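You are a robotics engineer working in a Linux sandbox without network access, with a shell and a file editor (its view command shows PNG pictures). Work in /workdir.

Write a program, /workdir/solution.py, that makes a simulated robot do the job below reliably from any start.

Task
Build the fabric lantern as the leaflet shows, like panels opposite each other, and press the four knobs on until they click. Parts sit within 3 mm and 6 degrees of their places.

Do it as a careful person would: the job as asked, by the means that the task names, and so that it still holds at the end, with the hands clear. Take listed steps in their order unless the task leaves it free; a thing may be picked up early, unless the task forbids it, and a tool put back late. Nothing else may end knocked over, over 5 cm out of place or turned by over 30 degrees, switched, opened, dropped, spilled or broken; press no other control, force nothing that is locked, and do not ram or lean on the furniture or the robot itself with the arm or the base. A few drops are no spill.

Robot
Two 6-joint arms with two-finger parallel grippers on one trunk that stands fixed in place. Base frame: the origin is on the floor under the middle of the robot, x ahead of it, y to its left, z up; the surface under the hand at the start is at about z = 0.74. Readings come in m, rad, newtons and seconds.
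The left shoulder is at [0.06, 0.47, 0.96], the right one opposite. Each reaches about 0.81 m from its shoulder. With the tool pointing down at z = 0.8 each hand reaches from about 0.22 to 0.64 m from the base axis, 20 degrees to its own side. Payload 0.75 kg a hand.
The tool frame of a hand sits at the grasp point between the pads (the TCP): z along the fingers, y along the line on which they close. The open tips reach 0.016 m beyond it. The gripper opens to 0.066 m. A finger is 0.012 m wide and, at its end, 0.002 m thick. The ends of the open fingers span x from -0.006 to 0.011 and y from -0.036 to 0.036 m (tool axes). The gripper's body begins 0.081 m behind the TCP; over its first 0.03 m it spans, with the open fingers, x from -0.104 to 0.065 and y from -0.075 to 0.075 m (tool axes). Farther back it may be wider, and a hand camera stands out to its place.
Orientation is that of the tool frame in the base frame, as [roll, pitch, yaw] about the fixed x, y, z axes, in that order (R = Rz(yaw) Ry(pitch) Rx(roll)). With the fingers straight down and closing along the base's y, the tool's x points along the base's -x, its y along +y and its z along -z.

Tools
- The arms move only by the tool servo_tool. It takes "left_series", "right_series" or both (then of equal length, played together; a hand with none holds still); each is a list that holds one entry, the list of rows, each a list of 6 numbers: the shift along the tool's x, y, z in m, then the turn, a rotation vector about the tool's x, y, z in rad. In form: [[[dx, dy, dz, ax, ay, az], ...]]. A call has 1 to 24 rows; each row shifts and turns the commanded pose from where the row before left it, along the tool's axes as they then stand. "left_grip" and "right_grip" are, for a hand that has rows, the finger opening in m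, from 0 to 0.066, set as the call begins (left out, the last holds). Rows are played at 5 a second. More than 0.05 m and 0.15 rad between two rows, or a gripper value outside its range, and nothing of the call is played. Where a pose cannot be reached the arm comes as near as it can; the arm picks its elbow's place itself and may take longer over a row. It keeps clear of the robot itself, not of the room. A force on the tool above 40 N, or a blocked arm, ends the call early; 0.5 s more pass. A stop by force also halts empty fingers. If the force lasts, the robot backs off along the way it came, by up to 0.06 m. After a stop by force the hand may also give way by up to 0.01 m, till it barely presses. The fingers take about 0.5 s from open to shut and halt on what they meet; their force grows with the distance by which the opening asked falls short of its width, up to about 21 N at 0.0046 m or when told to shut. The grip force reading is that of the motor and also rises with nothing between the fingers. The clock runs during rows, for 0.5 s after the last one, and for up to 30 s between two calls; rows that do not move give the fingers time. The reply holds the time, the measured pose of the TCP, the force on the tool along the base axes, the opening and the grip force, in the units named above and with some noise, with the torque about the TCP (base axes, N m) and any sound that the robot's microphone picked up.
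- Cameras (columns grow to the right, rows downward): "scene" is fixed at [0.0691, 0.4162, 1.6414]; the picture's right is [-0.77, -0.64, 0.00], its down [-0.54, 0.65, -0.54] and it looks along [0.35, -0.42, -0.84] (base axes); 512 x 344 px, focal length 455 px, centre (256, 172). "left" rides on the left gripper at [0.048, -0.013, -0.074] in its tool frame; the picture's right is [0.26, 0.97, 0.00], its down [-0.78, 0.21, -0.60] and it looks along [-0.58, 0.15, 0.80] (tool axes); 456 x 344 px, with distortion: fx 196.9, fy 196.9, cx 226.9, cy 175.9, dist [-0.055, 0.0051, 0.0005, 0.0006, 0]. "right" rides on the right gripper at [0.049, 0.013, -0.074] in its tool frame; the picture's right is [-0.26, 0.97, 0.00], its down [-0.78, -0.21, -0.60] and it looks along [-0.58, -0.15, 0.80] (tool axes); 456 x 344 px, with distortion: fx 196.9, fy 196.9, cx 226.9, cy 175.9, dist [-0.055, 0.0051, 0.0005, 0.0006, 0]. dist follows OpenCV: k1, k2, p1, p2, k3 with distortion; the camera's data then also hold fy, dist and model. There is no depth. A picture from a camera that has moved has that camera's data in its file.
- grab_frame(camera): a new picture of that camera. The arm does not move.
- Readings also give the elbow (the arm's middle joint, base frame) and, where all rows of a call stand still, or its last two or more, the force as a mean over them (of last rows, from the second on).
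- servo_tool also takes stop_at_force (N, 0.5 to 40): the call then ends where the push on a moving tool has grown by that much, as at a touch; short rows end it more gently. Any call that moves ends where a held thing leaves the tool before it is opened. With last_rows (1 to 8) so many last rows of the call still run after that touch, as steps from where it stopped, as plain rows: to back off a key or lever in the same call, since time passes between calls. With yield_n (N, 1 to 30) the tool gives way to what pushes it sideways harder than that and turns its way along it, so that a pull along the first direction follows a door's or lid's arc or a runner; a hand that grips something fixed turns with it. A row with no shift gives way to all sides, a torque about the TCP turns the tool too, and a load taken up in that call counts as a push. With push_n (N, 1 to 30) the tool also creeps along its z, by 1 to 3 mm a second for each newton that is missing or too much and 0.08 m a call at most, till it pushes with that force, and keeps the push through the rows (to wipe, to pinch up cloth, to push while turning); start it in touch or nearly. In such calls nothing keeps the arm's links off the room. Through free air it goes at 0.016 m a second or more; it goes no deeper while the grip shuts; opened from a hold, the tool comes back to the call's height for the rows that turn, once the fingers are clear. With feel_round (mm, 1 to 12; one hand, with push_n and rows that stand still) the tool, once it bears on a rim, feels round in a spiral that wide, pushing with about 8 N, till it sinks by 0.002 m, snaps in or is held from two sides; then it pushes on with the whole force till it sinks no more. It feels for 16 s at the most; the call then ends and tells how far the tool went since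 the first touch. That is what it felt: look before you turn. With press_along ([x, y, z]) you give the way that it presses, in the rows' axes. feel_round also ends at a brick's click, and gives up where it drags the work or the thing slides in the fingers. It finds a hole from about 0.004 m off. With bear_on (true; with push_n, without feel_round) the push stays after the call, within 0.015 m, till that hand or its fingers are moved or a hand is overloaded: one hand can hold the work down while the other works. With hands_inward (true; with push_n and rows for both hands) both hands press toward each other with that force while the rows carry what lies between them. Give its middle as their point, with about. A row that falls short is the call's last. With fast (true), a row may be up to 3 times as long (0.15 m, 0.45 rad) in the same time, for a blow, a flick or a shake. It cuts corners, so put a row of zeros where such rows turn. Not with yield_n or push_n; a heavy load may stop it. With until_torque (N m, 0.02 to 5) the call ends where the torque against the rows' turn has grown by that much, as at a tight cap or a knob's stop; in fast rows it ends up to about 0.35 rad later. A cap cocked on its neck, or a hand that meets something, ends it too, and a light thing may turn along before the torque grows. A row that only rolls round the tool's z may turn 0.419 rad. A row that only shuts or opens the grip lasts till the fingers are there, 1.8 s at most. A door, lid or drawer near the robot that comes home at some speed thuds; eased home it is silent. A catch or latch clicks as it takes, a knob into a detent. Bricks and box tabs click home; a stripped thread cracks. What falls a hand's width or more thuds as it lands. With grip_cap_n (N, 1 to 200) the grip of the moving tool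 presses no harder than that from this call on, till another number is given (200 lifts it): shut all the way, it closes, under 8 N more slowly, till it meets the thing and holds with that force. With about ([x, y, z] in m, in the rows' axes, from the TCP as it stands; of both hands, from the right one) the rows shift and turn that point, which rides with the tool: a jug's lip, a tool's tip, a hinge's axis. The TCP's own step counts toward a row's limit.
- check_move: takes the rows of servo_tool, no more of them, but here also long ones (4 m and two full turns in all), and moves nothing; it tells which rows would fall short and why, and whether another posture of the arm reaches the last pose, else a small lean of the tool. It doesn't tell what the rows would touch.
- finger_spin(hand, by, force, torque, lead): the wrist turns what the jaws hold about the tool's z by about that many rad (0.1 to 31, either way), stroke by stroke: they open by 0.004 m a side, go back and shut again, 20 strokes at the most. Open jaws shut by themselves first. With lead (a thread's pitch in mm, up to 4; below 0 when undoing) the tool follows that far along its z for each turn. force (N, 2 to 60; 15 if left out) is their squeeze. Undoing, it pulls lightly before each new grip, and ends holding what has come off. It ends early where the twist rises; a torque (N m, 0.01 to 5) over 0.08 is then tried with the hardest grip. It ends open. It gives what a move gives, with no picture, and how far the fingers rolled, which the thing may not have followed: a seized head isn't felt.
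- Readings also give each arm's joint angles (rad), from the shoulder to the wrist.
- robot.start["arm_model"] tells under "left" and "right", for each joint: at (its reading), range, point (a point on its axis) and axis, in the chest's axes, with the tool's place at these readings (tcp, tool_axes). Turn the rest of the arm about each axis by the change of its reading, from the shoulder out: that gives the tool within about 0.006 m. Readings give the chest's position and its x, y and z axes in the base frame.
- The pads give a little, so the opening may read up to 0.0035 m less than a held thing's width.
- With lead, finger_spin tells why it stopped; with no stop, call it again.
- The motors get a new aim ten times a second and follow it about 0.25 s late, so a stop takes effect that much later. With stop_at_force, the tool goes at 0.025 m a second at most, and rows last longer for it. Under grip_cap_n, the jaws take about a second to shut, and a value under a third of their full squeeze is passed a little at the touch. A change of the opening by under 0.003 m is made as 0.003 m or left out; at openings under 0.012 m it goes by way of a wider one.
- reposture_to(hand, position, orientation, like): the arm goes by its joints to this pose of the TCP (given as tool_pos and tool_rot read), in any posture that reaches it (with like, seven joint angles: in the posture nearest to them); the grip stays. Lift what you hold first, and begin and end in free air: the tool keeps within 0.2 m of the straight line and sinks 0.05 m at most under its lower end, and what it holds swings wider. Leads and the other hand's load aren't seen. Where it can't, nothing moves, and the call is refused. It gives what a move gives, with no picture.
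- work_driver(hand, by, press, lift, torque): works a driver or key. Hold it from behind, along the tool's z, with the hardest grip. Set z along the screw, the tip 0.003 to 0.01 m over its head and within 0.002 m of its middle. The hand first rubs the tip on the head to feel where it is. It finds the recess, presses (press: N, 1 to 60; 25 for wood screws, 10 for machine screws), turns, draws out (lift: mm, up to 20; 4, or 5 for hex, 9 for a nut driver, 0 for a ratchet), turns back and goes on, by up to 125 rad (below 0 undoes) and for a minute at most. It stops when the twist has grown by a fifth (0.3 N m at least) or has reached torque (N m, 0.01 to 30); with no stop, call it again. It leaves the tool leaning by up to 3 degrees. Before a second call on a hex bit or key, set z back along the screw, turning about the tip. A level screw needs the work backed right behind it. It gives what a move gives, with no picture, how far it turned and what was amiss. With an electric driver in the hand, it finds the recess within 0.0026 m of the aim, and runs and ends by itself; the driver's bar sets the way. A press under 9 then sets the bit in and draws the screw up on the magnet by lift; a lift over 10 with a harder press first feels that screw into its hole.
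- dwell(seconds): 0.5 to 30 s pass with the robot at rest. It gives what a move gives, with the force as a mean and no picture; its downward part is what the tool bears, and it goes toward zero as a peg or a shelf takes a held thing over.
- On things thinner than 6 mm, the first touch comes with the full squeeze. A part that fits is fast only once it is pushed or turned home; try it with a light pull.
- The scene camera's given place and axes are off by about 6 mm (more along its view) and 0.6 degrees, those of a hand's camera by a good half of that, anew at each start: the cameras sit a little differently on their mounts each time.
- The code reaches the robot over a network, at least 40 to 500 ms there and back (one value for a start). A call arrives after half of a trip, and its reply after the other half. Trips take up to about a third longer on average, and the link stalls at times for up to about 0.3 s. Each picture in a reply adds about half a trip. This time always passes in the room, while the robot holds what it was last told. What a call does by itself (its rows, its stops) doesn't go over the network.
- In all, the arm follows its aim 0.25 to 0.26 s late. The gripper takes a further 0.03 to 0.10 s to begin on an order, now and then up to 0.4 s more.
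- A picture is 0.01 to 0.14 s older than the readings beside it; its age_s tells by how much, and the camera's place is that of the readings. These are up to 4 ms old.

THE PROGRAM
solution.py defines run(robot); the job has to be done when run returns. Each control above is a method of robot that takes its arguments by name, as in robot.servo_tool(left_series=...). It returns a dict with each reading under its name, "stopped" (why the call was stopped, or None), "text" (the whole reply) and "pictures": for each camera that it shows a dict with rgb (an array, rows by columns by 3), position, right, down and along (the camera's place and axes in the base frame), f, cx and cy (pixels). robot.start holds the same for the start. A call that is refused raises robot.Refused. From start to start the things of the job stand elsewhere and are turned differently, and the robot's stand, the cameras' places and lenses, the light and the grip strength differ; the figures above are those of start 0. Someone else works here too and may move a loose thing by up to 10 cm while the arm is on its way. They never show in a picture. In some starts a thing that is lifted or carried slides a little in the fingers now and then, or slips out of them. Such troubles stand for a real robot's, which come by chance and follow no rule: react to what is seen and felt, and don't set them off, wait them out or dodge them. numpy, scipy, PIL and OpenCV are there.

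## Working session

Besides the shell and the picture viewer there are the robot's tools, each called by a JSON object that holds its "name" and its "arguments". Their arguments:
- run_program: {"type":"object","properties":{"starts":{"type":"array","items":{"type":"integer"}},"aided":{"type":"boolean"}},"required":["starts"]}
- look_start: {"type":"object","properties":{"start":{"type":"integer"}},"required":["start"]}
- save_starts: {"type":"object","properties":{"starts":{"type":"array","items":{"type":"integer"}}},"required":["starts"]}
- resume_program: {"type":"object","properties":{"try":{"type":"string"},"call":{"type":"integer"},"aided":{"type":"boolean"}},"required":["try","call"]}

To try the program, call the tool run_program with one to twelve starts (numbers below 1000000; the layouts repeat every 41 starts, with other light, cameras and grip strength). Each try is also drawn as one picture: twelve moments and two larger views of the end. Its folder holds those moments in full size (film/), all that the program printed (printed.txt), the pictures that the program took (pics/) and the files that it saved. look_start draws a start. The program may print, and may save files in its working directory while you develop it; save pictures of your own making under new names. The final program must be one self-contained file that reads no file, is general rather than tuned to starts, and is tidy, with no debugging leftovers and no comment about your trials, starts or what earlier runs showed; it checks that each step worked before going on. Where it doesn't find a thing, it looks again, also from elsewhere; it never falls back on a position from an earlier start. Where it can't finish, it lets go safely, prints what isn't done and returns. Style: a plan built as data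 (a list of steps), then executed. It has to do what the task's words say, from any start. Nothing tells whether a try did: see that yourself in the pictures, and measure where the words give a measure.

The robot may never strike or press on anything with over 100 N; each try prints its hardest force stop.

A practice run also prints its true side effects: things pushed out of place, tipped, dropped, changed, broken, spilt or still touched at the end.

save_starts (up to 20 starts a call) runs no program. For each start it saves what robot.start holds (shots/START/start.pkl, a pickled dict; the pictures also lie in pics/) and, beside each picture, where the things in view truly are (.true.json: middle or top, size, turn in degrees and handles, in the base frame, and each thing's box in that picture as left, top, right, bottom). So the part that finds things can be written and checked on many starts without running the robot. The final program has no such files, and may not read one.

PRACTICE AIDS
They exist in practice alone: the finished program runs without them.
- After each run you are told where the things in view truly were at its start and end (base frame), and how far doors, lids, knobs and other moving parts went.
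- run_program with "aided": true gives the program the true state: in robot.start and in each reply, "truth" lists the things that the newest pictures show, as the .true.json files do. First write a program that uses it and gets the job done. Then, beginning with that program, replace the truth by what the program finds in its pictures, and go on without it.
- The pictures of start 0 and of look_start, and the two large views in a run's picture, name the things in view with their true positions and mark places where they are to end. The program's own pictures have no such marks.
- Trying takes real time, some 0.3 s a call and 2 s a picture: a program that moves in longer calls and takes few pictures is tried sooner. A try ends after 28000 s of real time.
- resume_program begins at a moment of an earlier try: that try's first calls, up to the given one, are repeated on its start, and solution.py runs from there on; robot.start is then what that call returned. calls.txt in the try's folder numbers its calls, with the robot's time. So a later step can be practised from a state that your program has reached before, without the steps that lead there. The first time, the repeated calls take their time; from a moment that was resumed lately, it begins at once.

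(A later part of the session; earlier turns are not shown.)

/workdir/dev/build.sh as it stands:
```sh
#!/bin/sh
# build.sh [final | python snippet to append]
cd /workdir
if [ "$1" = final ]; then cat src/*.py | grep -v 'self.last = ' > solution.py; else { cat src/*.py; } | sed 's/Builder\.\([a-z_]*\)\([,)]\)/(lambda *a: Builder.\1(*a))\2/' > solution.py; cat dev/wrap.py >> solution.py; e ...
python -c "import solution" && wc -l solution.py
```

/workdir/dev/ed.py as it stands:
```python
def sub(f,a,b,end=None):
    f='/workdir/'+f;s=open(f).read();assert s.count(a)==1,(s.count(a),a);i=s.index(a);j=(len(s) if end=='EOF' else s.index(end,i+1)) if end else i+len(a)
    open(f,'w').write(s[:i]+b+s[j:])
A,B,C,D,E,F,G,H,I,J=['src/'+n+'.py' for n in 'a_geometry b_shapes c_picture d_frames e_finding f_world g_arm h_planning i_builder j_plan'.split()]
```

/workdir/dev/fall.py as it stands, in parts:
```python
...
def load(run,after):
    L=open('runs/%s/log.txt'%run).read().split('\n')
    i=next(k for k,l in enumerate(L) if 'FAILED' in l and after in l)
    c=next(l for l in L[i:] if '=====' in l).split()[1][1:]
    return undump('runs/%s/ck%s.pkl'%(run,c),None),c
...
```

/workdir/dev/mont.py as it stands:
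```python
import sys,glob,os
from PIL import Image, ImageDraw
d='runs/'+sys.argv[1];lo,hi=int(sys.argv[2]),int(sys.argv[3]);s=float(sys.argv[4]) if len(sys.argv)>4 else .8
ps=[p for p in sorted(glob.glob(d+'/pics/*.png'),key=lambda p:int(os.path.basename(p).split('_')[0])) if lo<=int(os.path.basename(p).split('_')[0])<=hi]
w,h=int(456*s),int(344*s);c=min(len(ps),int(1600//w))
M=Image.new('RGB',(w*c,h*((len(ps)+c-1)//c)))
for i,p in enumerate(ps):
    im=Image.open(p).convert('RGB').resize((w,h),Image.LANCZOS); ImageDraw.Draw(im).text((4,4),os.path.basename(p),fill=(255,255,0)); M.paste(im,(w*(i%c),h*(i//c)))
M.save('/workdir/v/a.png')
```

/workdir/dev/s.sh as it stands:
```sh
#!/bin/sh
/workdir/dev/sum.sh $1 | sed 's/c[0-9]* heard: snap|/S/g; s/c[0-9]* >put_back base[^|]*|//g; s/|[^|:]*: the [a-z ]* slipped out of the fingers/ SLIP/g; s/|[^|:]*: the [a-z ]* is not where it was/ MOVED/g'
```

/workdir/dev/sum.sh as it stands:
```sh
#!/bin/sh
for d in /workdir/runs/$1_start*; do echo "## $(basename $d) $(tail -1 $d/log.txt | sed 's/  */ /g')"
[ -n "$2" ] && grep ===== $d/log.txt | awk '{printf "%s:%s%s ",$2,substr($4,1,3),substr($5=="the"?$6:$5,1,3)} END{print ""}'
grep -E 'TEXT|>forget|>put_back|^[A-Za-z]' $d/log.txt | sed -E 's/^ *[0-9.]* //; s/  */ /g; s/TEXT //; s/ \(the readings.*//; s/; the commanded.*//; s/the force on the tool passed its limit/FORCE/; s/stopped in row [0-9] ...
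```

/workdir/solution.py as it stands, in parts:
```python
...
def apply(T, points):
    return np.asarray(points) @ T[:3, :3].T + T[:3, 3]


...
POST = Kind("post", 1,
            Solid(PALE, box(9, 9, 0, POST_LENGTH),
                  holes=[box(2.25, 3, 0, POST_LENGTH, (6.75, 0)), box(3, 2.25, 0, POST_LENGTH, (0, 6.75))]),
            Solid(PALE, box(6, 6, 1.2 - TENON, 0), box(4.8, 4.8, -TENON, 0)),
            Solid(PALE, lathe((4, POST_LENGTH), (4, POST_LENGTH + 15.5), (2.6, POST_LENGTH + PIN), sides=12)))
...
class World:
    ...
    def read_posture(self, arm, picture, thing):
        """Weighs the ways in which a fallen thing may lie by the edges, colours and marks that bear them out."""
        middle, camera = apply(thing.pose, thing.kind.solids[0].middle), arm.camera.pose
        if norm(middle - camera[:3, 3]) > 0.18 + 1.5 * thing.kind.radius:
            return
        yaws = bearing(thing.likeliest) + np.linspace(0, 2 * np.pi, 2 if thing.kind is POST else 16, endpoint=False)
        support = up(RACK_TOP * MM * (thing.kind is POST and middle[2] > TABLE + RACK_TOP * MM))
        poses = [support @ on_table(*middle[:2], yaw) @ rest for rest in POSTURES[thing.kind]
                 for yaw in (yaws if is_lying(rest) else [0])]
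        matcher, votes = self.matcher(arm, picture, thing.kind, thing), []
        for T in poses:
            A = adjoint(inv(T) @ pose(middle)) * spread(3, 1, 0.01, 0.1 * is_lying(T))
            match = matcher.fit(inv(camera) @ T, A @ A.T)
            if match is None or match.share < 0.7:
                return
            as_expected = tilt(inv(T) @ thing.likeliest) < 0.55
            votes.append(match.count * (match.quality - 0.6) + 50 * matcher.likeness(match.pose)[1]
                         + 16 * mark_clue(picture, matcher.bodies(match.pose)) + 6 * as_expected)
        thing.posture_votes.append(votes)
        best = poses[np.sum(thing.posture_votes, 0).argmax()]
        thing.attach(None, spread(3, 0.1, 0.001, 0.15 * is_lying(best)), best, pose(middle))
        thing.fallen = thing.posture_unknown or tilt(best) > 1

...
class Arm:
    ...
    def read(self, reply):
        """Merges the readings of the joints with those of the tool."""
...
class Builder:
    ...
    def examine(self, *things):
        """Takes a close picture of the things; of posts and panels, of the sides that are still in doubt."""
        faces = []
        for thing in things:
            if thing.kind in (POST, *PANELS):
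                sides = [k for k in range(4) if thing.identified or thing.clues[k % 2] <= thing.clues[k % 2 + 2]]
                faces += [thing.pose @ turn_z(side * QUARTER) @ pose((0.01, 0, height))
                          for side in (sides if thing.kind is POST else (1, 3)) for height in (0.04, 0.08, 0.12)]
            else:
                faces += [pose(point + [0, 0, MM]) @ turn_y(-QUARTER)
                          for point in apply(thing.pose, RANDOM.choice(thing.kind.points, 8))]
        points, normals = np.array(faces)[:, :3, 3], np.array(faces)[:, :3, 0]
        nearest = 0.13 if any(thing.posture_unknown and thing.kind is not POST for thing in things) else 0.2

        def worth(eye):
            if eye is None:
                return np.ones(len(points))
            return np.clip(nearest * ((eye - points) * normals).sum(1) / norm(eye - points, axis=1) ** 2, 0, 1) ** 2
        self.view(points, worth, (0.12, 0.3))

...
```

View /workdir/v/a.png

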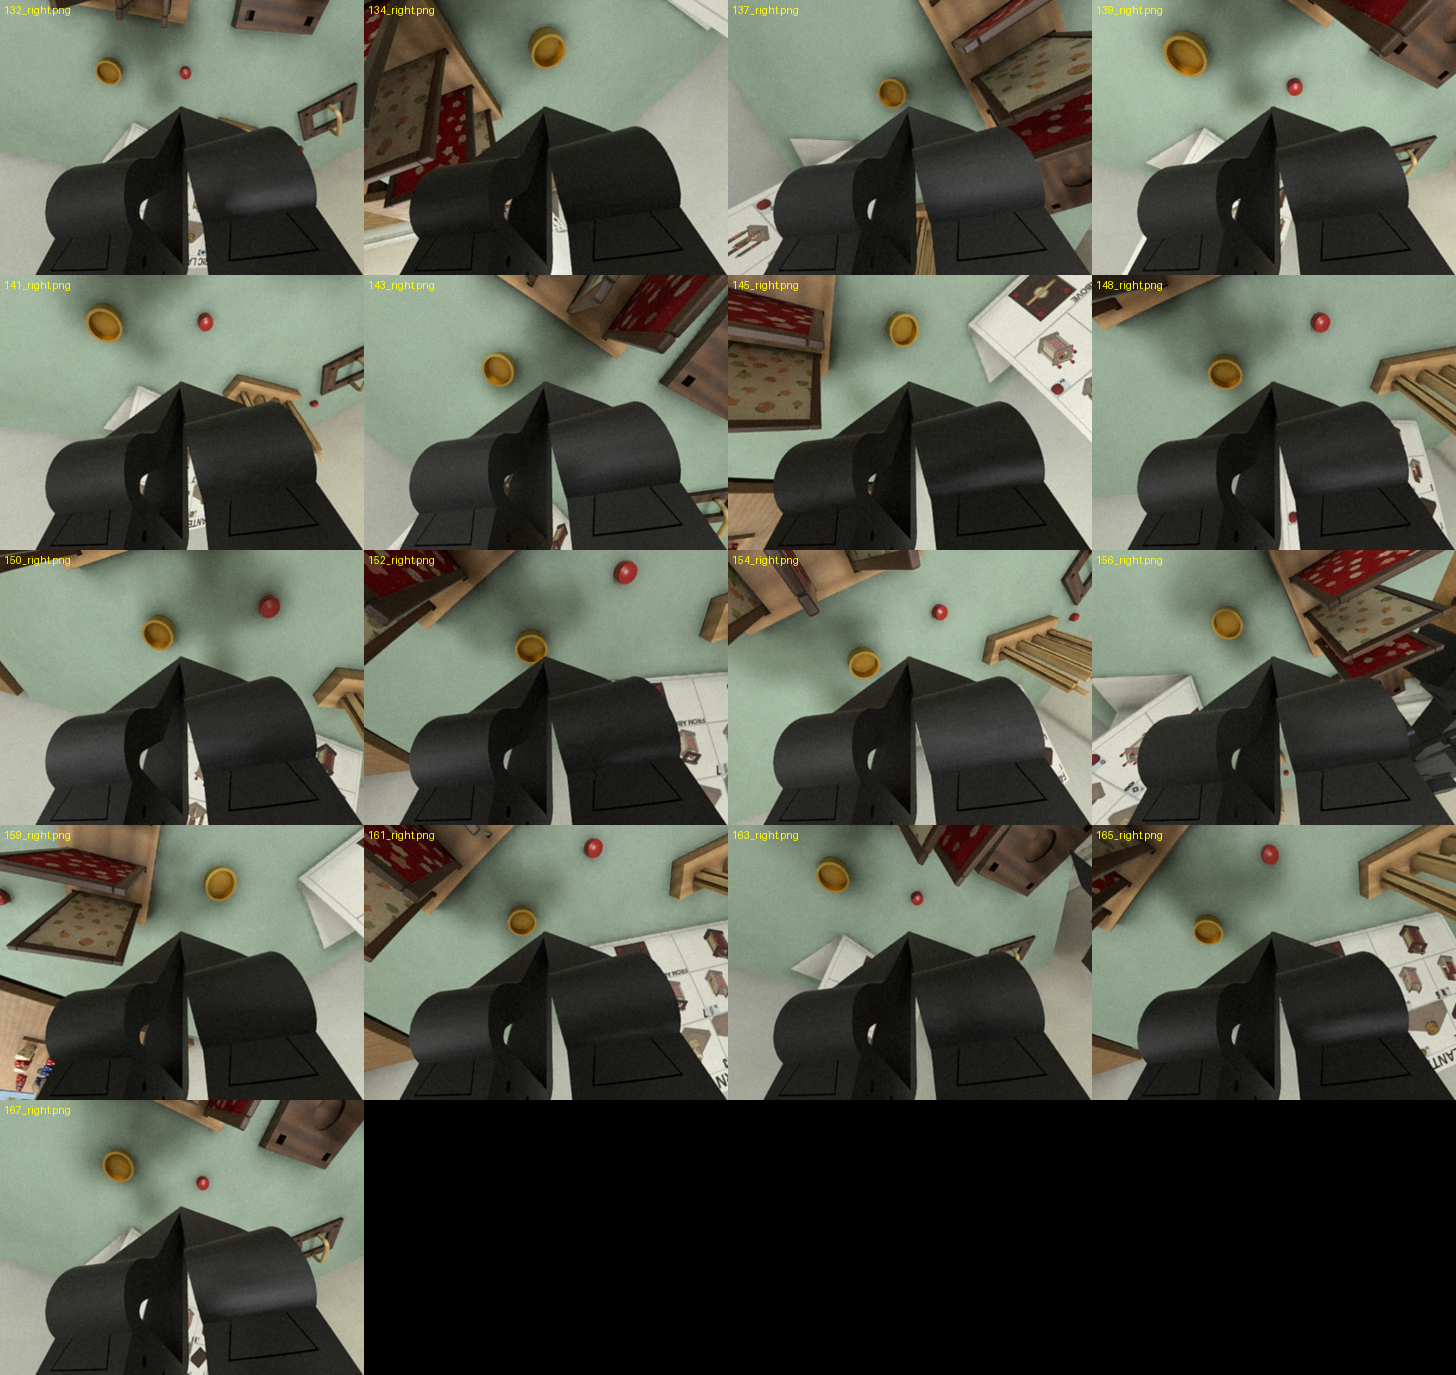

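```bash
cd /workdir; sed -n '/^class Thing/,/^class [A-Z]/p' src/d_frames.py | head -75; python - <<'E'
import json,glob,numpy as np
for p in sorted(glob.glob('runs/042_start228/pics/*.json')):
    n=int(p.split('/')[-1][:3])
    if n>=132:
        j=json.load(open(p));print(n,'%.0f'%(1e3*np.linalg.norm(np.array(j['position'])-[.619,-.229,.75])),end=' | ')
E
cat dev/rp.py; cat dev/rig2.py
```

```text
class Thing(Frame):
    def __init__(self, world, kind, parent, local, deviation):
        super().__init__(world, parent, local, deviation)
        self.kind, self.seen, self.sightings, self.misses = kind, -1, 0, 0
        self.clues, self.identified = np.zeros(4), kind not in (POST, *PANELS)
        self.seat, self.fallen, self.likeliest, self.posture_votes = None, False, None, []

    def tumble(self, T):
        """Admits that the thing may lie in any way; the likeliest is as in the pose T."""
        self.fallen, self.likeliest, self.posture_votes = True, T, []
        self.clues, self.identified = np.zeros(4), self.kind is not POST

    @property
    def posture_unknown(self):
        return self.fallen and len(self.posture_votes) < 3

    @property
    def doubtful(self):
        return self.sightings < 2 or self.misses >= 1 or self.posture_unknown or not self.identified

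    @property
    def middle(self):
        return apply(self.pose, self.kind.middle)

    @property
    def body(self):
        return Body(self.kind, self.pose)

    @property
    def holder(self):
        return next((arm for arm in self.world.arms if arm.hand is self.parent), None)

    def rename_sides(self, turn):
        """Turns the frame within the thing, which stays where it is, and so does what rides on it."""
        A, P = adjoint(inv(turn)), self.world.covariance
        self.local = self.local @ turn
        P[self.slot] = A @ P[self.slot]
        P[:, self.slot] = P[:, self.slot] @ A.T
        for rider in self.world.things:
            if rider.parent is self:
                rider.local = inv(turn) @ rider.local

    def play(self, shift, turn):
        """Deviations for a move within the support, and the pose in which they hold."""
        if self.holder:
            return np.repeat([shift * MM, turn], 3) * [1, 0.05, 1, 0.2, 2, 0.2], self.parent.pose @ GRIP_POINT
        if self.parent:
            return spread(shift, shift, turn, turn * (self.kind.folds > 0)), self.pose @ pose(self.kind.middle)
        return spread(shift, 0, 0, turn * (self.kind.folds > 0 or is_lying(self.pose))), pose(self.middle)


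Outline = namedtuple("Outline", "points directions materials weights share")
Match = namedtuple("Match", "pose information quality colour count share surprise")


def cast(bodies, rays):
    """What rays from the origin meet first: its nearness, body, material, normal and roughness."""
    count = len(rays)
    near, owner, material = np.zeros(count), np.full(count, -1), np.full(count, GREEN)
    normal, rough = np.zeros((count, 3)), np.zeros(count, bool)
    directions = unit(rays)
    for number, (kind, T) in enumerate(bodies):
        eye = inv(T)[:3, 3]
        for solid in kind.solids:
            middle = apply(T, solid.middle)
            tangent = middle @ middle - solid.radius**2
            some = np.flatnonzero(directions @ middle > (np.sqrt(tangent) if tangent > 0 else -1))
            if len(some):
                nearness, normals = solid.hit(eye, rays[some] @ T[:3, :3])
                first = nearness > near[some]
                some = some[first]
                near[some], normal[some] = nearness[first], normals[first] @ T[:3, :3].T
                owner[some], material[some], rough[some] = number, solid.material, solid.rough
    return near, owner, material, normal, rough

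132 332 | 134 224 | 137 251 | 139 222 | 141 261 | 143 235 | 145 260 | 148 233 | 150 235 | 152 229 | 154 248 | 156 262 | 159 261 | 161 262 | 163 283 | 165 272 | 167 278 | 170 380 | 172 231 | 175 301 | 178 244 | 180 267 | 182 287 | 184 318 | 186 282 | 188 320 | 191 244 | 193 313 | 195 326 | 199 294 | 202 324 | 204 249 | 206 276 | 208 286 | 210 343 | 213 262 | 215 302 | 217 248 | 219 258 | 221 262 | 223 292 | 226 275 | 229 270 | 231 243 | 233 296 | 237 271 | 239 316 | 241 280 | 243 252 | 245 264 | 247 285 | 250 331 | 252 274 | 254 265 | 256 337 | 258 301 | 260 244 | 262 304 | 265 324 | 267 282 | 269 299 | 271 345 | 273 324 | 275 268 | 277 264 | 279 273 | 282 283 | 284 247 | 286 280 | 288 249 | # replay of a recorded run through the current filter code:  rp.py RUN upto [show_from] ; keeps overlays in /tmp/rp/
import glob
for _f in sorted(glob.glob('/workdir/src/*.py')): exec(compile(open(_f).read(),_f,'exec'))
exec(open('/workdir/dev/wrap.py').read())
import re,json
NM={'lantern base':BASE,'brass candle cup':CUP,'battery candle':CANDLE,'grooved post':POST,'red lantern panel':RED_PANEL,'cream lantern panel':CREAM_PANEL,'lantern top frame':TOP,'red knob':KNOB,'post block':POST_RACK,'panel block':PANEL_RACK}
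def true_of(th,T):
    c=[np.array(t['centre']) for t in T if NM.get(t['name']) is th.kind]
    c=min(c,key=lambda p:norm(p-th.middle)) if c else None
    return c if c is not None and norm(c-th.middle)<.035 else None
def replay(runname,upto,hook=None,show=1e9):
    global log
    d='/workdir/runs/%s/'%runname;rec=pickle.load(open(d+'rec2.pkl','rb'))[0];os.makedirs('/tmp/rp/'+runname,exist_ok=True);os.chdir('/tmp/rp/'+runname)
    ev={}
    for l in open(d+'log.txt'):
        if m:=re.match(r' *\S+ c(\d+) +(>.*|=====.*)',l): ev.setdefault(int(m[1]),[]).append(m[2])
    pics={h:[p for p in sorted(glob.glob(d+'pics/*_%s.png'%h),key=lambda p:int(p.split('/')[-1].split('_')[0]))][1:] for h in('left','right')}
    log=lambda *a:D['n']>=show and print('c%d'%D['n'],*a)
    class R: start=rec[0][2]
    Arm.take_command=lambda a:None;D['n']=0;D['quiet']=1;D.pop('ins',0);b=Builder(R);w=b.world;A={a.name:a for a in b.arms};carry=None;seat=None;slide=2;done=None;last=None
    for n,(name,k,o) in enumerate(rec[:upto+1]):
        D['n']=n;D['quiet']=n<show
        if name=='grab_frame':
            a=A[k['camera']];p=dict(o['pictures'][a.name]);p['rgb']=cv2.imread(pics[a.name].pop(0))[...,::-1].copy()
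            for x in b.arms:
                if x.held and last!='grab_frame':
                    Arm.look=lambda a:None;b.look_at_load(x,slide);slide=.1
                    if 'ins' in D: D['ins'][1].loosen(*D['ins'][1].play(.2,.002))
            if hook: hook(b,a,n,p,o,0)
            a.see(p)
            if hook: hook(b,a,n,p,o,1)
        elif n:
            for a in b.arms:
                a.read(o);g=k.get(a.name+'_grip')
                if g==0 and carry and a.opening>.002:
                    th=carry;G=inv(th.pose)@a.hand.pose
                    b.take_hold(Carry(0,th,a,*[min((T for c,T in HANDLING[th.kind].grasps),key=lambda T:norm(twist_of(inv(T)@G)*[9,9,9,1,1,1]))]*2,None));slide=2
                elif g and a.held:
                    th=a.held
                    if 'ins' in D: th.attach(D['ins'][1],spread(1,1.5,.015,.02*(th.kind.folds>0)));done=D['ins'];done[1].loosen(*done[1].play(.5,.005));a.held=None
                    else: th.attach(None,spread(.1,.1,.001,0),on_table(*th.pose[:2,3],heading(th.pose)));a.held=None;th.loosen(*th.play(3,.04))
                if a.held and 'ins' in D and (inv(D['ins'][1].pose@D['ins'][2])@a.held.pose)[2,3]<(HANDLING[a.held.kind].entry+2)*MM: slide=1
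        last=name
        for e in ev.get(n,[]):
            if e.startswith('====='):
                if done: done[0].attach(done[1],spread(.3,.15,.003,.025*(done[0].kind is POST)+.004),done[2]);done[0].seat=seat;done=None
                D.pop('ins',0);st=next(s for s in ALL if s.text==e[6:].strip());seat=st.arguments[0] if st.arguments else None
                if 'the cup into' in e:
                    B=w.all(BASE)[0];B.rename_sides(turn_z(QUARTER*round((-1.17-heading(B.pose))/QUARTER)))
            if m:=re.match(r'>seize +([a-z ]+)\[(.*?)\]',e): carry=min([t for t in w.things if t.kind.name==m[1]],key=lambda t:norm(t.middle*1e3-np.array(m[2].split(),float)),default=None)
            if e.startswith('>insert'):
                th=next(a.held for a in b.arms if a.held);B=w.all(BASE)[0]
                D['ins']=th,B,min(turnings(th.kind,seat.local),key=lambda T:norm(twist_of(inv(B.pose@T)@th.pose)[3:]))
    return b
if __name__=='__main__':
    E={}
    def hook(b,a,n,p,o,post):
        h=[x.held for x in b.arms if x.held]
        if post and h and 'ins' in D:
            t,tb=true_of(h[0],o['truth']),true_of(D['ins'][1],o['truth'])
            q=[x for x in D['q'] if x[0]=='*']
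            if t is not None and tb is not None: E.setdefault(h[0],[]).append((n,a.held is h[0],(h[0].middle-D['ins'][1].middle-t+tb)*1e3,q[0].split(':')[1]+'!'*('!' in q[0]) if q else '-'))
    t=time.time();b=replay(sys.argv[1],int(sys.argv[2]),hook,int(sys.argv[3]) if sys.argv[3:] else 1e9)
    for th,L in E.items():
        X=np.array([x[2] for x in L]);print(sys.argv[1][-7:],th.kind.name[:4],'c%d'%L[0][0],'n',len(L),'err',X[1:].mean(0),'max',abs(X[1:]).max(0),'own',*[x[3] for x in L if x[1]][:3],'watch',*[x[3] for x in L if not x[1]][:3])
    print('%.0f s'%(time.time()-t))
# drops things on purpose during their first carry
def dropper(kinds,seed):
    RG=np.random.default_rng(seed);todo=list(kinds);_c=Builder.carry_over
    def carry_over(self,arm,goal,hover):
        th=arm.held
        if th.kind in todo and not th.fallen and norm((goal-self.base.pose)[:2,3])<.1:
            todo.remove(th.kind);T=goal@inv(th.local)
            arm.claim(stations(T,hover))
            c=arm.route(arm.solve(up(hover)@T),MARGIN) or arm.other.park() or arm.route(arm.solve(up(hover)@T),.3*MARGIN)
            if c:
                P=np.array([arm.q,*c]);s=np.r_[0,np.cumsum(abs(np.diff(P,axis=0))@LEVERS)];u=(RG.random()+th.middle[0]*1e3)%1*.6*s[-1]+.1*s[-1]
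                arm.drive([*P[1:][s[1:]<u],np.array([np.interp(u,s,p) for p in P.T])],.8,0)
                log('RIGDROP',short(th));arm.grip(.066);arm.drop()
        return _c(self,arm,goal,hover)
    Builder.carry_over=carry_over
def short_plan():
    PLAN[:]=[s for s in ALL if not any(w in s.text for w in ('panel','top frame','press','check','knob'))]
    global carry_out
    co=carry_out
    def carry_out(b,step):
        return co(b,step)
```

```bash
cd /workdir; python dev/mont.py 042_start234 40 190 0.55; ls runs/042_start234/pics/*.png | wc -l
```

```text
182
```

View /workdir/v/a.png

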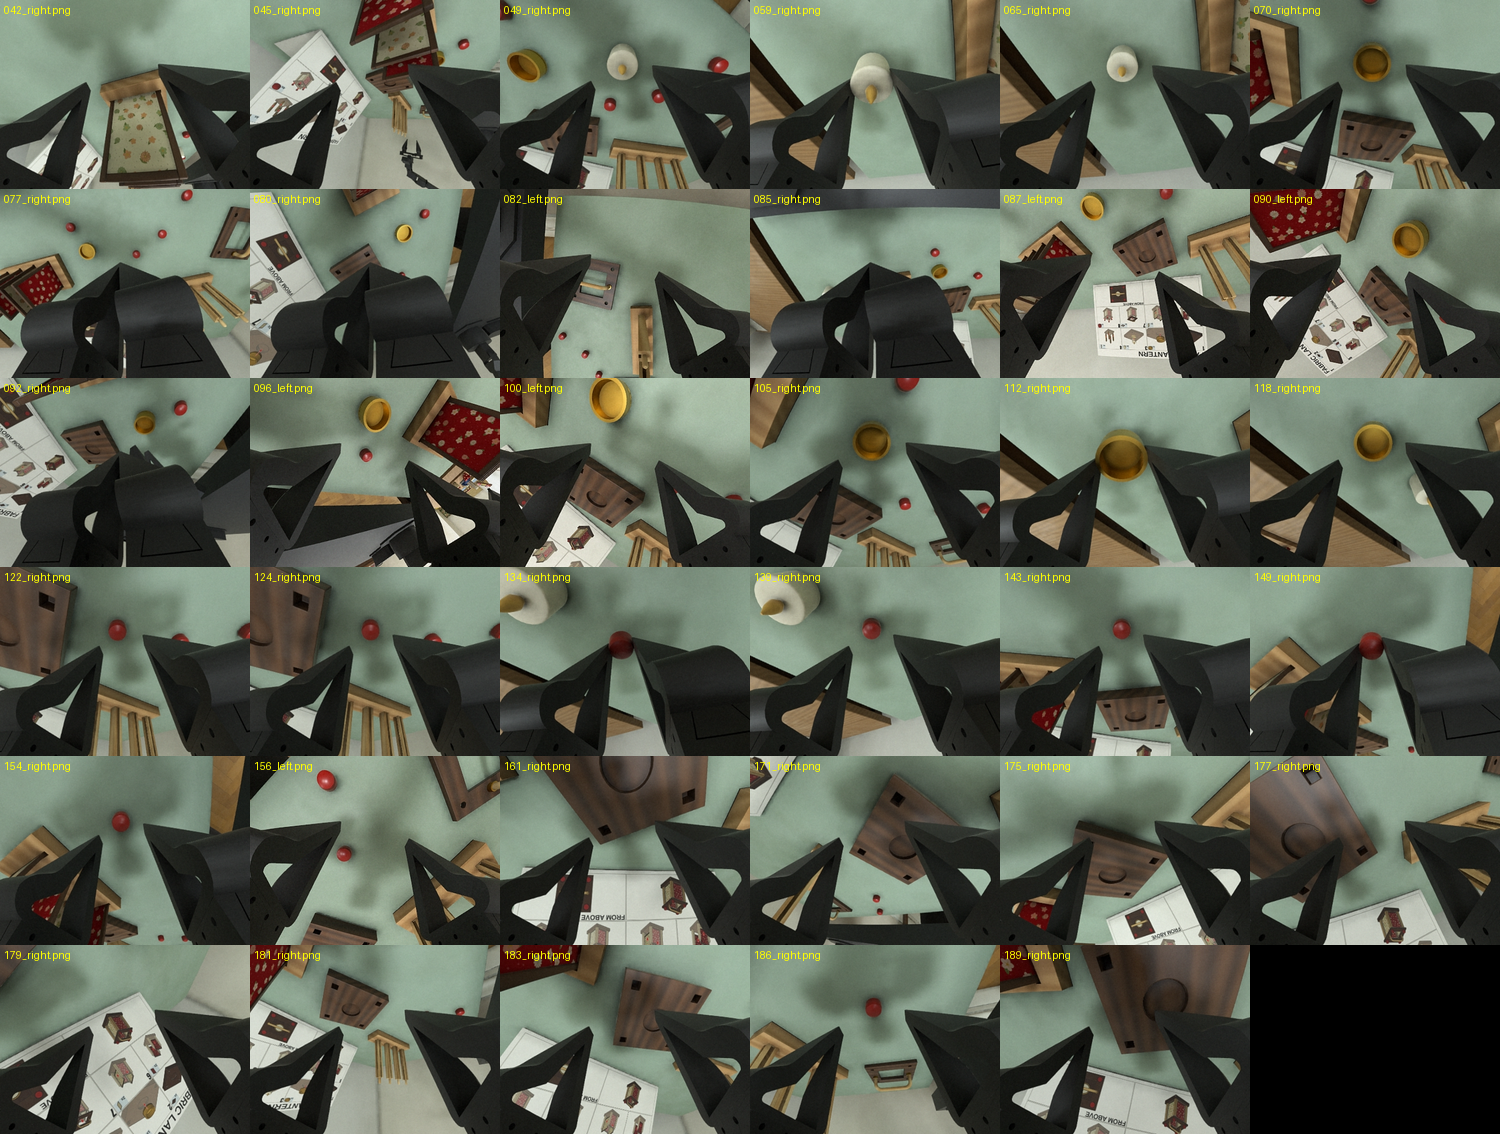

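```bash
cd /workdir; cp solution.py dev/final_042.py; python - <<'E'
exec(open('dev/ed.py').read())
sub(D,"""        self.seat, self.fallen, self.likeliest, self.posture_votes = None, False, None, []
""","""        self.seat, self.fallen, self.likeliest, self.posture_votes, self.close_looks = None, False, None, [], 0
""")
sub(D,"""        self.fallen, self.likeliest, self.posture_votes = True, T, []
""","""        self.fallen, self.likeliest, self.posture_votes, self.close_looks = True, T, [], 0
""")
sub(F,'''        """Weighs the ways in which a fallen thing may lie by the edges, colours and marks that bear them out."""
        middle, camera = apply(thing.pose, thing.kind.solids[0].middle), arm.camera.pose
        if norm(middle - camera[:3, 3]) > 0.18 + 1.5 * thing.kind.radius:
''','''        """Weighs the ways in which a fallen thing may lie by the edges, colours and marks that bear them out.

        Where the cameras get no near and full view of it, a poorer one has to do.
        """
        middle, camera = apply(thing.pose, thing.kind.solids[0].middle), arm.camera.pose
        leniency = np.clip(thing.close_looks - 4, 0, 12)
        if norm(middle - camera[:3, 3]) > 0.18 + 1.5 * thing.kind.radius + 0.012 * leniency:
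''')
sub(F,"if match is None or match.share < 0.7:","if match is None or match.share < 0.7 - 0.02 * leniency:")
sub(I,"""        for thing in things:
            if thing.kind in (POST, *PANELS):
                sides""","""        for thing in things:
            thing.close_looks += 1
            if thing.kind in (POST, *PANELS):
                sides""")
E
dev/build.sh ''
```

```text
2392 solution.py
```

{"name": "run_program", "arguments": {"starts": [227,228,233,234,236,237], "aided": true}}

```text
start 227: the program ran to its end; ended at 998 s after 550 calls; force stops 0; side effects: none; picture: runs/043_start227/film.png
truly, at the start (base frame, m): lantern base middle [0.328, -0.096, 0.752], turned 180.0 degrees; brass candle cup middle [0.618, -0.051, 0.75], turned -127.0 degrees; battery candle middle [0.605, -0.251, 0.769], turned -138.0 degrees; grooved post middle [0.559, 0.27, 0.835], turned -174.0 degrees; red lantern panel middle [0.469, -0.197, 0.815], turned 0.0 degrees; grooved post middle [0.564, 0.218, 0.835], turned 96.0 degrees; cream lantern panel middle [0.469, -0.238, 0.815], turned 0.0 degrees; grooved post middle [0.57, 0.166, 0.835], turned 96.0 degrees; red lantern panel middle [0.469, -0.286, 0.815], turned 0.0 degrees; grooved post middle [0.575, 0.115, 0.835], turned -174.0 degrees; cream lantern panel middle [0.469, -0.341, 0.815], turned 0.0 degrees; lantern top frame middle [0.385, 0.273, 0.768], turned 74.0 degrees; red knob middle [0.265, 0.243, 0.749], turned -71.0 degrees; red knob middle [0.496, -0.047, 0.749], turned -10.0 degrees; red knob middle [0.435, 0.069, 0.749], turned 78.0 degrees; red knob middle [0.301, 0.061, 0.749], turned -176.0 degrees
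truly, at the end (base frame, m): lantern base middle [0.293, -0.07, 0.752], turned -157.0 degrees; brass candle cup middle [0.294, -0.07, 0.767], turned 76.0 degrees; battery candle middle [0.295, -0.07, 0.79], turned -11.0 degrees; cream lantern panel middle [0.34, -0.051, 0.833], turned 112.0 degrees; grooved post middle [0.266, -0.135, 0.835], turned 22.0 degrees; red lantern panel middle [0.313, -0.116, 0.833], turned 22.0 degrees; grooved post middle [0.359, -0.097, 0.836], turned 113.0 degrees; cream lantern panel middle [0.248, -0.089, 0.833], turned 113.0 degrees; lantern top frame middle [0.293, -0.07, 0.932], turned -157.0 degrees; red knob middle [0.228, -0.043, 0.923], turned 102.0 degrees; red knob middle [0.266, -0.135, 0.923], turned 4.0 degrees; red knob middle [0.32, -0.004, 0.923], turned 63.0 degrees; red knob middle [0.359, -0.097, 0.923], turned -95.0 degrees; panel block middle [0.469, -0.265, 0.752], turned -90.0 degrees

start 228: the program ran to its end; ended at 1296 s after 759 calls; force stops 0; side effects: none; picture: runs/043_start228/film.png
truly, at the start (base frame, m): lantern base middle [0.433, 0.077, 0.752], turned -67.0 degrees; brass candle cup middle [0.618, -0.235, 0.75], turned 81.0 degrees; battery candle middle [0.437, -0.104, 0.769], turned 113.0 degrees; grooved post middle [0.589, 0.211, 0.835], turned -168.0 degrees; red lantern panel middle [0.449, -0.205, 0.815], turned 23.0 degrees; grooved post middle [0.6, 0.16, 0.835], turned 102.0 degrees; cream lantern panel middle [0.465, -0.244, 0.815], turned 23.0 degrees; grooved post middle [0.611, 0.109, 0.835], turned 102.0 degrees; red lantern panel middle [0.484, -0.288, 0.815], turned 23.0 degrees; grooved post middle [0.622, 0.059, 0.835], turned -168.0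 degrees; cream lantern panel middle [0.505, -0.338, 0.815], turned 23.0 degrees; lantern top frame middle [0.44, 0.284, 0.768], turned 71.0 degrees; red knob middle [0.328, -0.13, 0.749], turned -111.0 degrees; red knob middle [0.552, -0.109, 0.749], turned -84.0 degrees; red knob middle [0.555, 0.353, 0.749], turned 162.0 degrees; red knob middle [0.31, -0.026, 0.749], turned -62.0 degrees
truly, at the end (base frame, m): lantern base middle [0.357, -0.063, 0.752], turned -59.0 degrees; grooved post middle [0.373, 0.006, 0.836], turned -151.0 degrees; red lantern panel middle [0.331, -0.02, 0.833], turned 31.0 degrees; grooved post middle [0.288, -0.046, 0.835], turned -59.0 degrees; cream lantern panel middle [0.314, -0.088, 0.833], turned 121.0 degrees; grooved post middle [0.339, -0.132, 0.836], turned 30.0 degrees; red lantern panel middle [0.383, -0.106, 0.833], turned 31.0 degrees; grooved post middle [0.425, -0.08, 0.835], turned 121.0 degrees; cream lantern panel middle [0.4, -0.037, 0.833], turned 121.0 degrees; lantern top frame middle [0.356, -0.063, 0.932], turned -149.0 degrees; red knob middle [0.339, -0.132, 0.923], turned -96.0 degrees; red knob middle [0.288, -0.046, 0.923], turned 18.0 degrees; red knob middle [0.373, 0.006, 0.923], turned 135.0 degrees; red knob middle [0.425, -0.08, 0.923], turned 66.0 degrees; panel block middle [0.476, -0.269, 0.752], turned -67.0 degrees

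start 233: the program ran to its end; ended at 1098 s after 561 calls; force stops 0; side effects: none; picture: runs/043_start233/film.png
truly, at the start (base frame, m): lantern base middle [0.414, -0.072, 0.752], turned -111.0 degrees; brass candle cup middle [0.254, -0.099, 0.75], turned -9.0 degrees; battery candle middle [0.26, -0.191, 0.769], turned 113.0 degrees; grooved post middle [0.512, 0.275, 0.835], turned 174.0 degrees; red lantern panel middle [0.487, -0.29, 0.815], turned -10.0 degrees; grooved post middle [0.506, 0.224, 0.835], turned 84.0 degrees; cream lantern panel middle [0.48, -0.331, 0.815], turned -10.0 degrees; grooved post middle [0.501, 0.172, 0.835], turned 84.0 degrees; red lantern panel middle [0.471, -0.378, 0.815], turned -10.0 degrees; grooved post middle [0.495, 0.12, 0.835], turned 174.0 degrees; cream lantern panel middle [0.462, -0.432, 0.815], turned -10.0 degrees; lantern top frame middle [0.34, 0.2, 0.768], turned -90.0 degrees; red knob middle [0.299, 0.071, 0.749], turned -137.0 degrees; red knob middle [0.259, 0.004, 0.749], turned 165.0 degrees; red knob middle [0.254, 0.315, 0.749], turned 123.0 degrees; red knob middle [0.563, -0.131, 0.749], turned -67.0 degrees
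truly, at the end (base frame, m): lantern base middle [0.284, -0.067, 0.752], turned -158.0 degrees; brass candle cup middle [0.284, -0.068, 0.767], turned 43.0 degrees; battery candle middle [0.285, -0.068, 0.79], turned -151.0 degrees; grooved post middle [0.349, -0.095, 0.835], turned 112.0 degrees; grooved post middle [0.256, -0.132, 0.836], turned 21.0 degrees; cream lantern panel middle [0.331, -0.049, 0.833], turned 112.0 degrees; red lantern panel middle [0.303, -0.113, 0.833], turned 21.0 degrees; cream lantern panel middle [0.238, -0.085, 0.833], turned 112.0 degrees; lantern top frame middle [0.285, -0.067, 0.932], turned 22.0 degrees; red knob middle [0.349, -0.095, 0.923], turned -159.0 degrees; red knob middle [0.256, -0.131, 0.923], turned -91.0 degrees; red knob middle [0.22, -0.039, 0.923], turned -49.0 degrees; red knob middle [0.312, -0.003, 0.923], turned -12.0 degrees; panel block middle [0.475, -0.358, 0.752], turned -100.0 degrees

start 234: the program ran to its end; ended at 1147 s after 556 calls; force stops 0; side effects: none; picture: runs/043_start234/film.png
truly, at the start (base frame, m): lantern base middle [0.501, -0.022, 0.752], turned 15.0 degrees; brass candle cup middle [0.35, -0.102, 0.75], turned 93.0 degrees; battery candle middle [0.285, 0.019, 0.769], turned 107.0 degrees; grooved post middle [0.478, 0.268, 0.835], turned -170.0 degrees; red lantern panel middle [0.417, -0.217, 0.815], turned 10.0 degrees; grooved post middle [0.487, 0.217, 0.835], turned 100.0 degrees; cream lantern panel middle [0.424, -0.258, 0.815], turned 10.0 degrees; grooved post middle [0.496, 0.166, 0.835], turned 100.0 degrees; red lantern panel middle [0.432, -0.306, 0.815], turned 10.0 degrees; grooved post middle [0.505, 0.115, 0.835], turned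 -170.0 degrees; cream lantern panel middle [0.441, -0.359, 0.815], turned 10.0 degrees; lantern top frame middle [0.325, 0.342, 0.768], turned 176.0 degrees; red knob middle [0.292, -0.137, 0.749], turned -91.0 degrees; red knob middle [0.371, 0.032, 0.749], turned 99.0 degrees; red knob middle [0.318, 0.101, 0.749], turned -10.0 degrees; red knob middle [0.233, 0.149, 0.749], turned 10.0 degrees
truly, at the end (base frame, m): lantern base middle [0.289, -0.072, 0.752], turned 21.0 degrees; grooved post middle [0.354, -0.101, 0.835], turned 111.0 degrees; red lantern panel middle [0.271, -0.026, 0.833], turned 21.0 degrees; grooved post middle [0.261, -0.137, 0.835], turned 21.0 degrees; cream lantern panel middle [0.336, -0.054, 0.833], turned 111.0 degrees; grooved post middle [0.318, -0.007, 0.835], turned -159.0 degrees; red lantern panel middle [0.308, -0.119, 0.833], turned 21.0 degrees; grooved post middle [0.224, -0.044, 0.835], turned -69.0 degrees; cream lantern panel middle [0.243, -0.09, 0.833], turned 111.0 degrees; lantern top frame middle [0.289, -0.072, 0.932], turned 21.0 degrees; red knob middle [0.261, -0.137, 0.923], turned -18.0 degrees; red knob middle [0.318, -0.007, 0.923], turned -23.0 degrees; red knob middle [0.224, -0.044, 0.923], turned 133.0 degrees; panel block middle [0.428, -0.285, 0.752], turned -80.0 degrees

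start 236: the program ran to its end; ended at 1147 s after 552 calls; force stops 0; side effects: none; picture: runs/043_start236/film.png
truly, at the start (base frame, m): lantern base middle [0.476, -0.125, 0.752], turned 145.0 degrees; brass candle cup middle [0.324, 0.039, 0.75], turned 19.0 degrees; battery candle middle [0.233, -0.291, 0.769], turned 1.0 degrees; grooved post middle [0.497, 0.274, 0.835], turned -162.0 degrees; red lantern panel middle [0.418, -0.311, 0.815], turned -24.0 degrees; grooved post middle [0.513, 0.225, 0.835], turned 108.0 degrees; cream lantern panel middle [0.401, -0.349, 0.815], turned -24.0 degrees; grooved post middle [0.529, 0.175, 0.835], turned 108.0 degrees; red lantern panel middle [0.381, -0.393, 0.815], turned -24.0 degrees; grooved post middle [0.544, 0.126, 0.835], turned -162.0 degrees; cream lantern panel middle [0.359, -0.442, 0.815], turned -24.0 degrees; lantern top frame middle [0.358, 0.206, 0.768], turned -167.0 degrees; red knob middle [0.474, 0.059, 0.749], turned -9.0 degrees; red knob middle [0.216, 0.001, 0.749], turned 91.0 degrees; red knob middle [0.247, 0.158, 0.749], turned 74.0 degrees; red knob middle [0.31, -0.045, 0.749], turned 100.0 degrees
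truly, at the end (base frame, m): lantern base middle [0.283, -0.073, 0.752], turned 112.0 degrees; brass candle cup middle [0.283, -0.072, 0.767], turned 13.0 degrees; battery candle middle [0.283, -0.071, 0.79], turned -117.0 degrees; grooved post middle [0.218, -0.045, 0.835], turned -68.0 degrees; red lantern panel middle [0.264, -0.026, 0.833], turned 23.0 degrees; grooved post middle [0.256, -0.138, 0.836], turned 22.0 degrees; red lantern panel middle [0.302, -0.119, 0.833], turned 22.0 degrees; grooved post middle [0.348, -0.1, 0.835], turned 112.0 degrees; cream lantern panel middle [0.237, -0.091, 0.833], turned 112.0 degrees; lantern top frame middle [0.284, -0.072, 0.932], turned 22.0 degrees; red knob middle [0.256, -0.138, 0.923], turned -48.0 degrees; red knob middle [0.311, -0.007, 0.923], turned 137.0 degrees; red knob middle [0.348, -0.1, 0.923], turned 132.0 degrees; panel block middle [0.39, -0.374, 0.752], turned -114.0 degrees

start 237: the program ran to its end; ended at 1201 s after 680 calls; force stops 0; side effects: none; picture: runs/043_start237/film.png
truly, at the start (base frame, m): lantern base middle [0.473, -0.035, 0.752], turned 18.0 degrees; brass candle cup middle [0.31, -0.247, 0.75], turned -94.0 degrees; battery candle middle [0.343, -0.171, 0.769], turned -176.0 degrees; grooved post middle [0.505, 0.341, 0.835], turned 178.0 degrees; red lantern panel middle [0.498, -0.214, 0.815], turned 0.0 degrees; grooved post middle [0.503, 0.289, 0.835], turned 88.0 degrees; cream lantern panel middle [0.499, -0.255, 0.815], turned 0.0 degrees; grooved post middle [0.502, 0.237, 0.835], turned 88.0 degrees; red lantern panel middle [0.499, -0.303, 0.815], turned 0.0 degrees; grooved post middle [0.501, 0.185, 0.835], turned 178.0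 degrees; cream lantern panel middle [0.499, -0.358, 0.815], turned 0.0 degrees; lantern top frame middle [0.337, 0.294, 0.768], turned -93.0 degrees; red knob middle [0.4, 0.133, 0.749], turned 20.0 degrees; red knob middle [0.354, 0.046, 0.749], turned 12.0 degrees; red knob middle [0.348, -0.024, 0.749], turned 109.0 degrees; red knob middle [0.247, 0.023, 0.749], turned -23.0 degrees
truly, at the end (base frame, m): lantern base middle [0.295, -0.069, 0.752], turned 21.0 degrees; grooved post middle [0.359, -0.098, 0.835], turned 111.0 degrees; red lantern panel middle [0.276, -0.023, 0.833], turned 21.0 degrees; grooved post middle [0.266, -0.134, 0.835], turned 20.0 degrees; cream lantern panel middle [0.341, -0.052, 0.833], turned 111.0 degrees; grooved post middle [0.23, -0.041, 0.835], turned -69.0 degrees; red lantern panel middle [0.312, -0.116, 0.833], turned 21.0 degrees; grooved post middle [0.323, -0.005, 0.835], turned -160.0 degrees; cream lantern panel middle [0.248, -0.087, 0.833], turned 111.0 degrees; lantern top frame middle [0.294, -0.069, 0.932], turned 21.0 degrees; red knob middle [0.23, -0.041, 0.923], turned 6.0 degrees; red knob middle [0.359, -0.098, 0.923], turned 16.0 degrees; red knob middle [0.323, -0.005, 0.923], turned 116.0 degrees; red knob middle [0.266, -0.134, 0.923], turned 130.0 degrees; panel block middle [0.499, -0.282, 0.752], turned -90.0 degrees; post block middle [0.504, 0.263, 0.752], turned -92.0 degrees
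```

```bash
cd /workdir; dev/s.sh 043 | cut -c1-900
```

```text
## 043_start227  998.2 c550 real 1272 cpu 113
SSSSThe lantern is built.|
## 043_start228 1295.8 c759 real 1697 cpu 145
c530 (left hand): the held thing left the tool|c531 >forget top frame[444. 278. 800.] SLIP|SSSSThe lantern is built.|
## 043_start233 1097.8 c561 real 1290 cpu 123
SSSSThe lantern is built.|
## 043_start234 1146.7 c556 real 1420 cpu 148
c198 left hand out of reach, approached as far as the arm can: row 1 (row 1: the arm can't take that pose from|SSSSThe lantern is built.|
## 043_start236 1146.6 c552 real 1452 cpu 170
c116 >forget top frame[364. 208. 768.]|clear the space around the base: there is no way to move the knob|stand post 4 in its socket: the post does not sit in its place|SSSset knob 4 on its pin: there is no way to move the knob|Not done: set knob 4 on its pin|
## 043_start237 1200.7 c680 real 1539 cpu 148
c104 >forget cup[ 307. -251. 750.] MOVED|c200 left hand out of reach, approached as far as the arm can: row 1 (row 1: the arm can't take that pose from|c527 left hand out of reach, approached as far as the arm can: row 1 (row 1: the arm can't take that pose from|SSSSThe lantern is built.|
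```

```bash
cd /workdir; grep -n "=====\|>set_aside\|>seize\|no way\|FOUND\|does not" runs/043_start236/log.txt | cut -c1-170 | head -70; ls runs/043_start236/ck*; grep -n "STAND" src/*.py | cut -c1-220; sed -n '/def spare/,/^    def [a-z]*(/p' src/g_arm.py
```

```text
1:   0.0 c0  FOUND top frame[363. 211. 768.] tilt 0
2:   0.0 c0  FOUND post rack[524. 207. 752.] tilt 0
3:   0.0 c0  FOUND knob[319. -40. 749.] tilt 0
4:   0.0 c0  FOUND knob[253. 160. 749.] tilt 0
5:   0.0 c0  FOUND knob[480.  65. 749.] tilt 0
7:   0.0 c0  FOUND base[ 479. -125.  752.] tilt 0
8:   0.0 c0  FOUND panel rack[ 396. -374.  752.] tilt 0
9:   0.0 c0  FOUND cup[326.  38. 750.] tilt 0
10:   0.0 c0  FOUND candle[ 238. -292.  769.] tilt 0
14:   3.2 c2  ===== find all parts
42:  41.6 c20    FOUND knob[221.   3. 749.] tilt 0
65:  80.7 c34  ===== lay the base between the arms
71:  84.4 c36   >set_aside  cup[332.  48. 750.]
72:  84.4 c36    >seize  cup[332.  48. 750.] right cost 3.7 lean 10 goal [ 545. -460.  740.]
91: 116.9 c51   >set_aside  knob[315. -43. 749.]
92: 116.9 c51    >seize  knob[315. -43. 749.] right cost 4.8 lean 0 goal [ 570. -360.  740.]
116: 159.9 c70   >seize  base[ 481. -123.  752.] right cost 0.6 lean 0 goal [290. -70. 740.]
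134: 185.3 c84  ===== set the cup into the base
136: 185.3 c84   >seize  cup[ 548. -458.  750.] right cost 2.5 lean 0 goal [288. -70. 758.]
176: 249.3 c116  ===== set the candle into the cup
178: 249.3 c116   >seize  candle[ 239. -290.  769.] right cost 3.1 lean 10 goal [288. -71. 761.]
208: 301.8 c141   FOUND top frame[325. 294. 768.] tilt 0
210: 301.8 c141  ===== clear the space around the base
215: 306.4 c143   >set_aside  knob[221.   3. 749.]
216:clear the space around the base: there is no way to move the knob
218: 306.4 c143   >set_aside  knob[221.   3. 749.]
219:clear the space around the base: there is no way to move the knob
221: 306.4 c143   >set_aside  knob[221.   3. 749.]
222:clear the space around the base: there is no way to move the knob
224: 306.4 c143   >set_aside  knob[221.   3. 749.]
225:clear the space around the base: there is no way to move the knob
227: 306.4 c143   >set_aside  knob[221.   3. 749.]
228:clear the space around the base: there is no way to move the knob
230: 306.4 c143   >set_aside  knob[221.   3. 749.]
231:clear the space around the base: there is no way to move the knob
232: 306.4 c143  ===== stand post 1 in its socket
234: 306.4 c143   >seize  post[534. 178. 835.] left cost 3.0 lean 25 goal [ 261. -136.  764.]
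269: 389.3 c170  ===== stand post 2 in its socket
271: 389.3 c170   >seize  post[549. 128. 835.] left cost 1.6 lean 25 goal [353. -97. 764.]
298: 423.3 c190  ===== stand post 3 in its socket
300: 423.3 c190   >seize  post[502. 277. 835.] left cost 0.6 lean 0 goal [223. -42. 764.]
370: 521.0 c247  ===== stand post 4 in its socket
372: 521.0 c247   >seize  post[518. 228. 835.] left cost 0.5 lean 0 goal [317.  -5. 764.]
410:stand post 4 in its socket: the post does not sit in its place
415: 584.3 c279  ===== slide red panel 1 into the grooves
417: 584.3 c279   >seize  red panel[ 387. -391.  816.] right cost 0.1 lean 0 goal [ 307. -117.  764.]
458: 645.7 c312  ===== slide red panel 2 into the grooves
460: 645.7 c312   >seize  red panel[ 424. -309.  816.] right cost 1.2 lean 5 goal [270. -23. 764.]
496: 699.0 c340  ===== slide cream panel 1 into the grooves
498: 699.0 c340   >seize  cream panel[ 364. -442.  816.] right cost 0.1 lean 0 goal [242. -89. 764.]
537: 762.2 c372  ===== slide cream panel 2 into the grooves
539: 762.2 c372   >seize  cream panel[ 407. -348.  816.] right cost 0.8 lean 10 goal [335. -52. 764.]
575: 819.4 c402  ===== lay the top frame on the pins
577: 819.4 c402   >seize  top frame[325. 292. 768.] left cost 1.2 lean 19 goal [288. -70. 904.]
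620: 879.2 c435  ===== set knob 1 on its pin
622: 879.2 c435   >seize  knob[ 571. -360.  749.] right cost 2.0 lean 0 goal [353. -98. 916.]
656: 933.7 c462  ===== press knob 1 until it clicks
672: 958.1 c474  ===== set knob 2 on its pin
674: 958.1 c474   >seize  knob[480.  61. 749.] left cost 4.9 lean 24 goal [ 261. -135.  916.]
703:1002.5 c496  ===== press knob 2 until it clicks
719:1033.5 c509  ===== set knob 3 on its pin
721:1033.5 c509   >seize  knob[252. 160. 749.] left cost 4.6 lean 16 goal [316.  -5. 916.]
759:1086.8 c538  ===== press knob 3 until it clicks
778:1112.8 c551  ===== set knob 4 on its pin
780:1112.8 c551   >set_aside  knob[221.   3. 749.] knob[-50.  -50.  176.5]
781:set knob 4 on its pin: there is no way to move the knob
783:1112.8 c551   >set_aside  knob[221.   3. 749.] knob[-50.  -50.  176.5]
784:set knob 4 on its pin: there is no way to move the knob
786:1112.8 c551   >set_aside  knob[221.   3. 749.] knob[-50.  -50.  176.5]
787:set knob 4 on its pin: there is no way to move the knob
runs/043_start236/ck116.pkl
runs/043_start236/ck141.pkl
runs/043_start236/ck143.pkl
runs/043_start236/ck170.pkl
runs/043_start236/ck190.pkl
runs/043_start236/ck2.pkl
runs/043_start236/ck247.pkl
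runs/043_start236/ck279.pkl
runs/043_start236/ck312.pkl
runs/043_start236/ck34.pkl
runs/043_start236/ck340.pkl
runs/043_start236/ck372.pkl
runs/043_start236/ck402.pkl
runs/043_start236/ck435.pkl
runs/043_start236/ck462.pkl
runs/043_start236/ck474.pkl
runs/043_start236/ck496.pkl
runs/043_start236/ck509.pkl
runs/043_start236/ck538.pkl
runs/043_start236/ck551.pkl
runs/043_start236/ck84.pkl
src/b_shapes.py:127:RACK_TOP, STAND_FRONT = 24, 190
src/b_shapes.py:130:STAND = Kind("robot's stand", 1, Solid(BLACK, box(STAND_FRONT, 620, 40, 112), rough=True), step=0.05)
src/f_world.py:265:        self.bodies, self.floor, self.leaflet = [*bodies, Body(STAND, on_table(0, 0))], floor, world.leaflet[:, :2]
src/h_planning.py:5:STANDOFF, LIFT, LANE_MARGIN = 0.042, 0.03, 0.014
src/h_planning.py:88:    return [T, up(rise) @ T, T @ up(-STANDOFF), T @ up(-STANDOFF / 2), up(rise / 2) @ T]
src/i_builder.py:98:        arm.travel(arm.solve(planned @ grasp @ up(-STANDOFF)))
src/i_builder.py:104:            arm.aim(thing.pose @ grasp @ up(-STANDOFF))
src/i_builder.py:135:        start, under = thing.pose, (STAND_FRONT + 12) * MM - apply(thing.pose, thing.kind.points)[:, 0].min()
src/i_builder.py:141:            shifts = [LIFT * -DOWN if thing.kind is TOP else -STANDOFF * carry.arm.hand.pose[:3, 2]]
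src/i_builder.py:149:        arm.aim(arm.hand.pose @ up(-STANDOFF))
    def spare(self, room, q, enough, opening=None):
        """The room left around fingers, gripper, forearm and load, beyond what their shapes may be off."""
        bodies = self.bodies(q, opening)
        if self.held and opening is None:
            bodies.append(Body(self.held.kind, bodies[0].pose @ self.held.local))
        return [room.clearance(body, enough + off) - off for body, off in zip(bodies, np.array([2, 7, 10, 2]) * MM)]

    def room(self):
```

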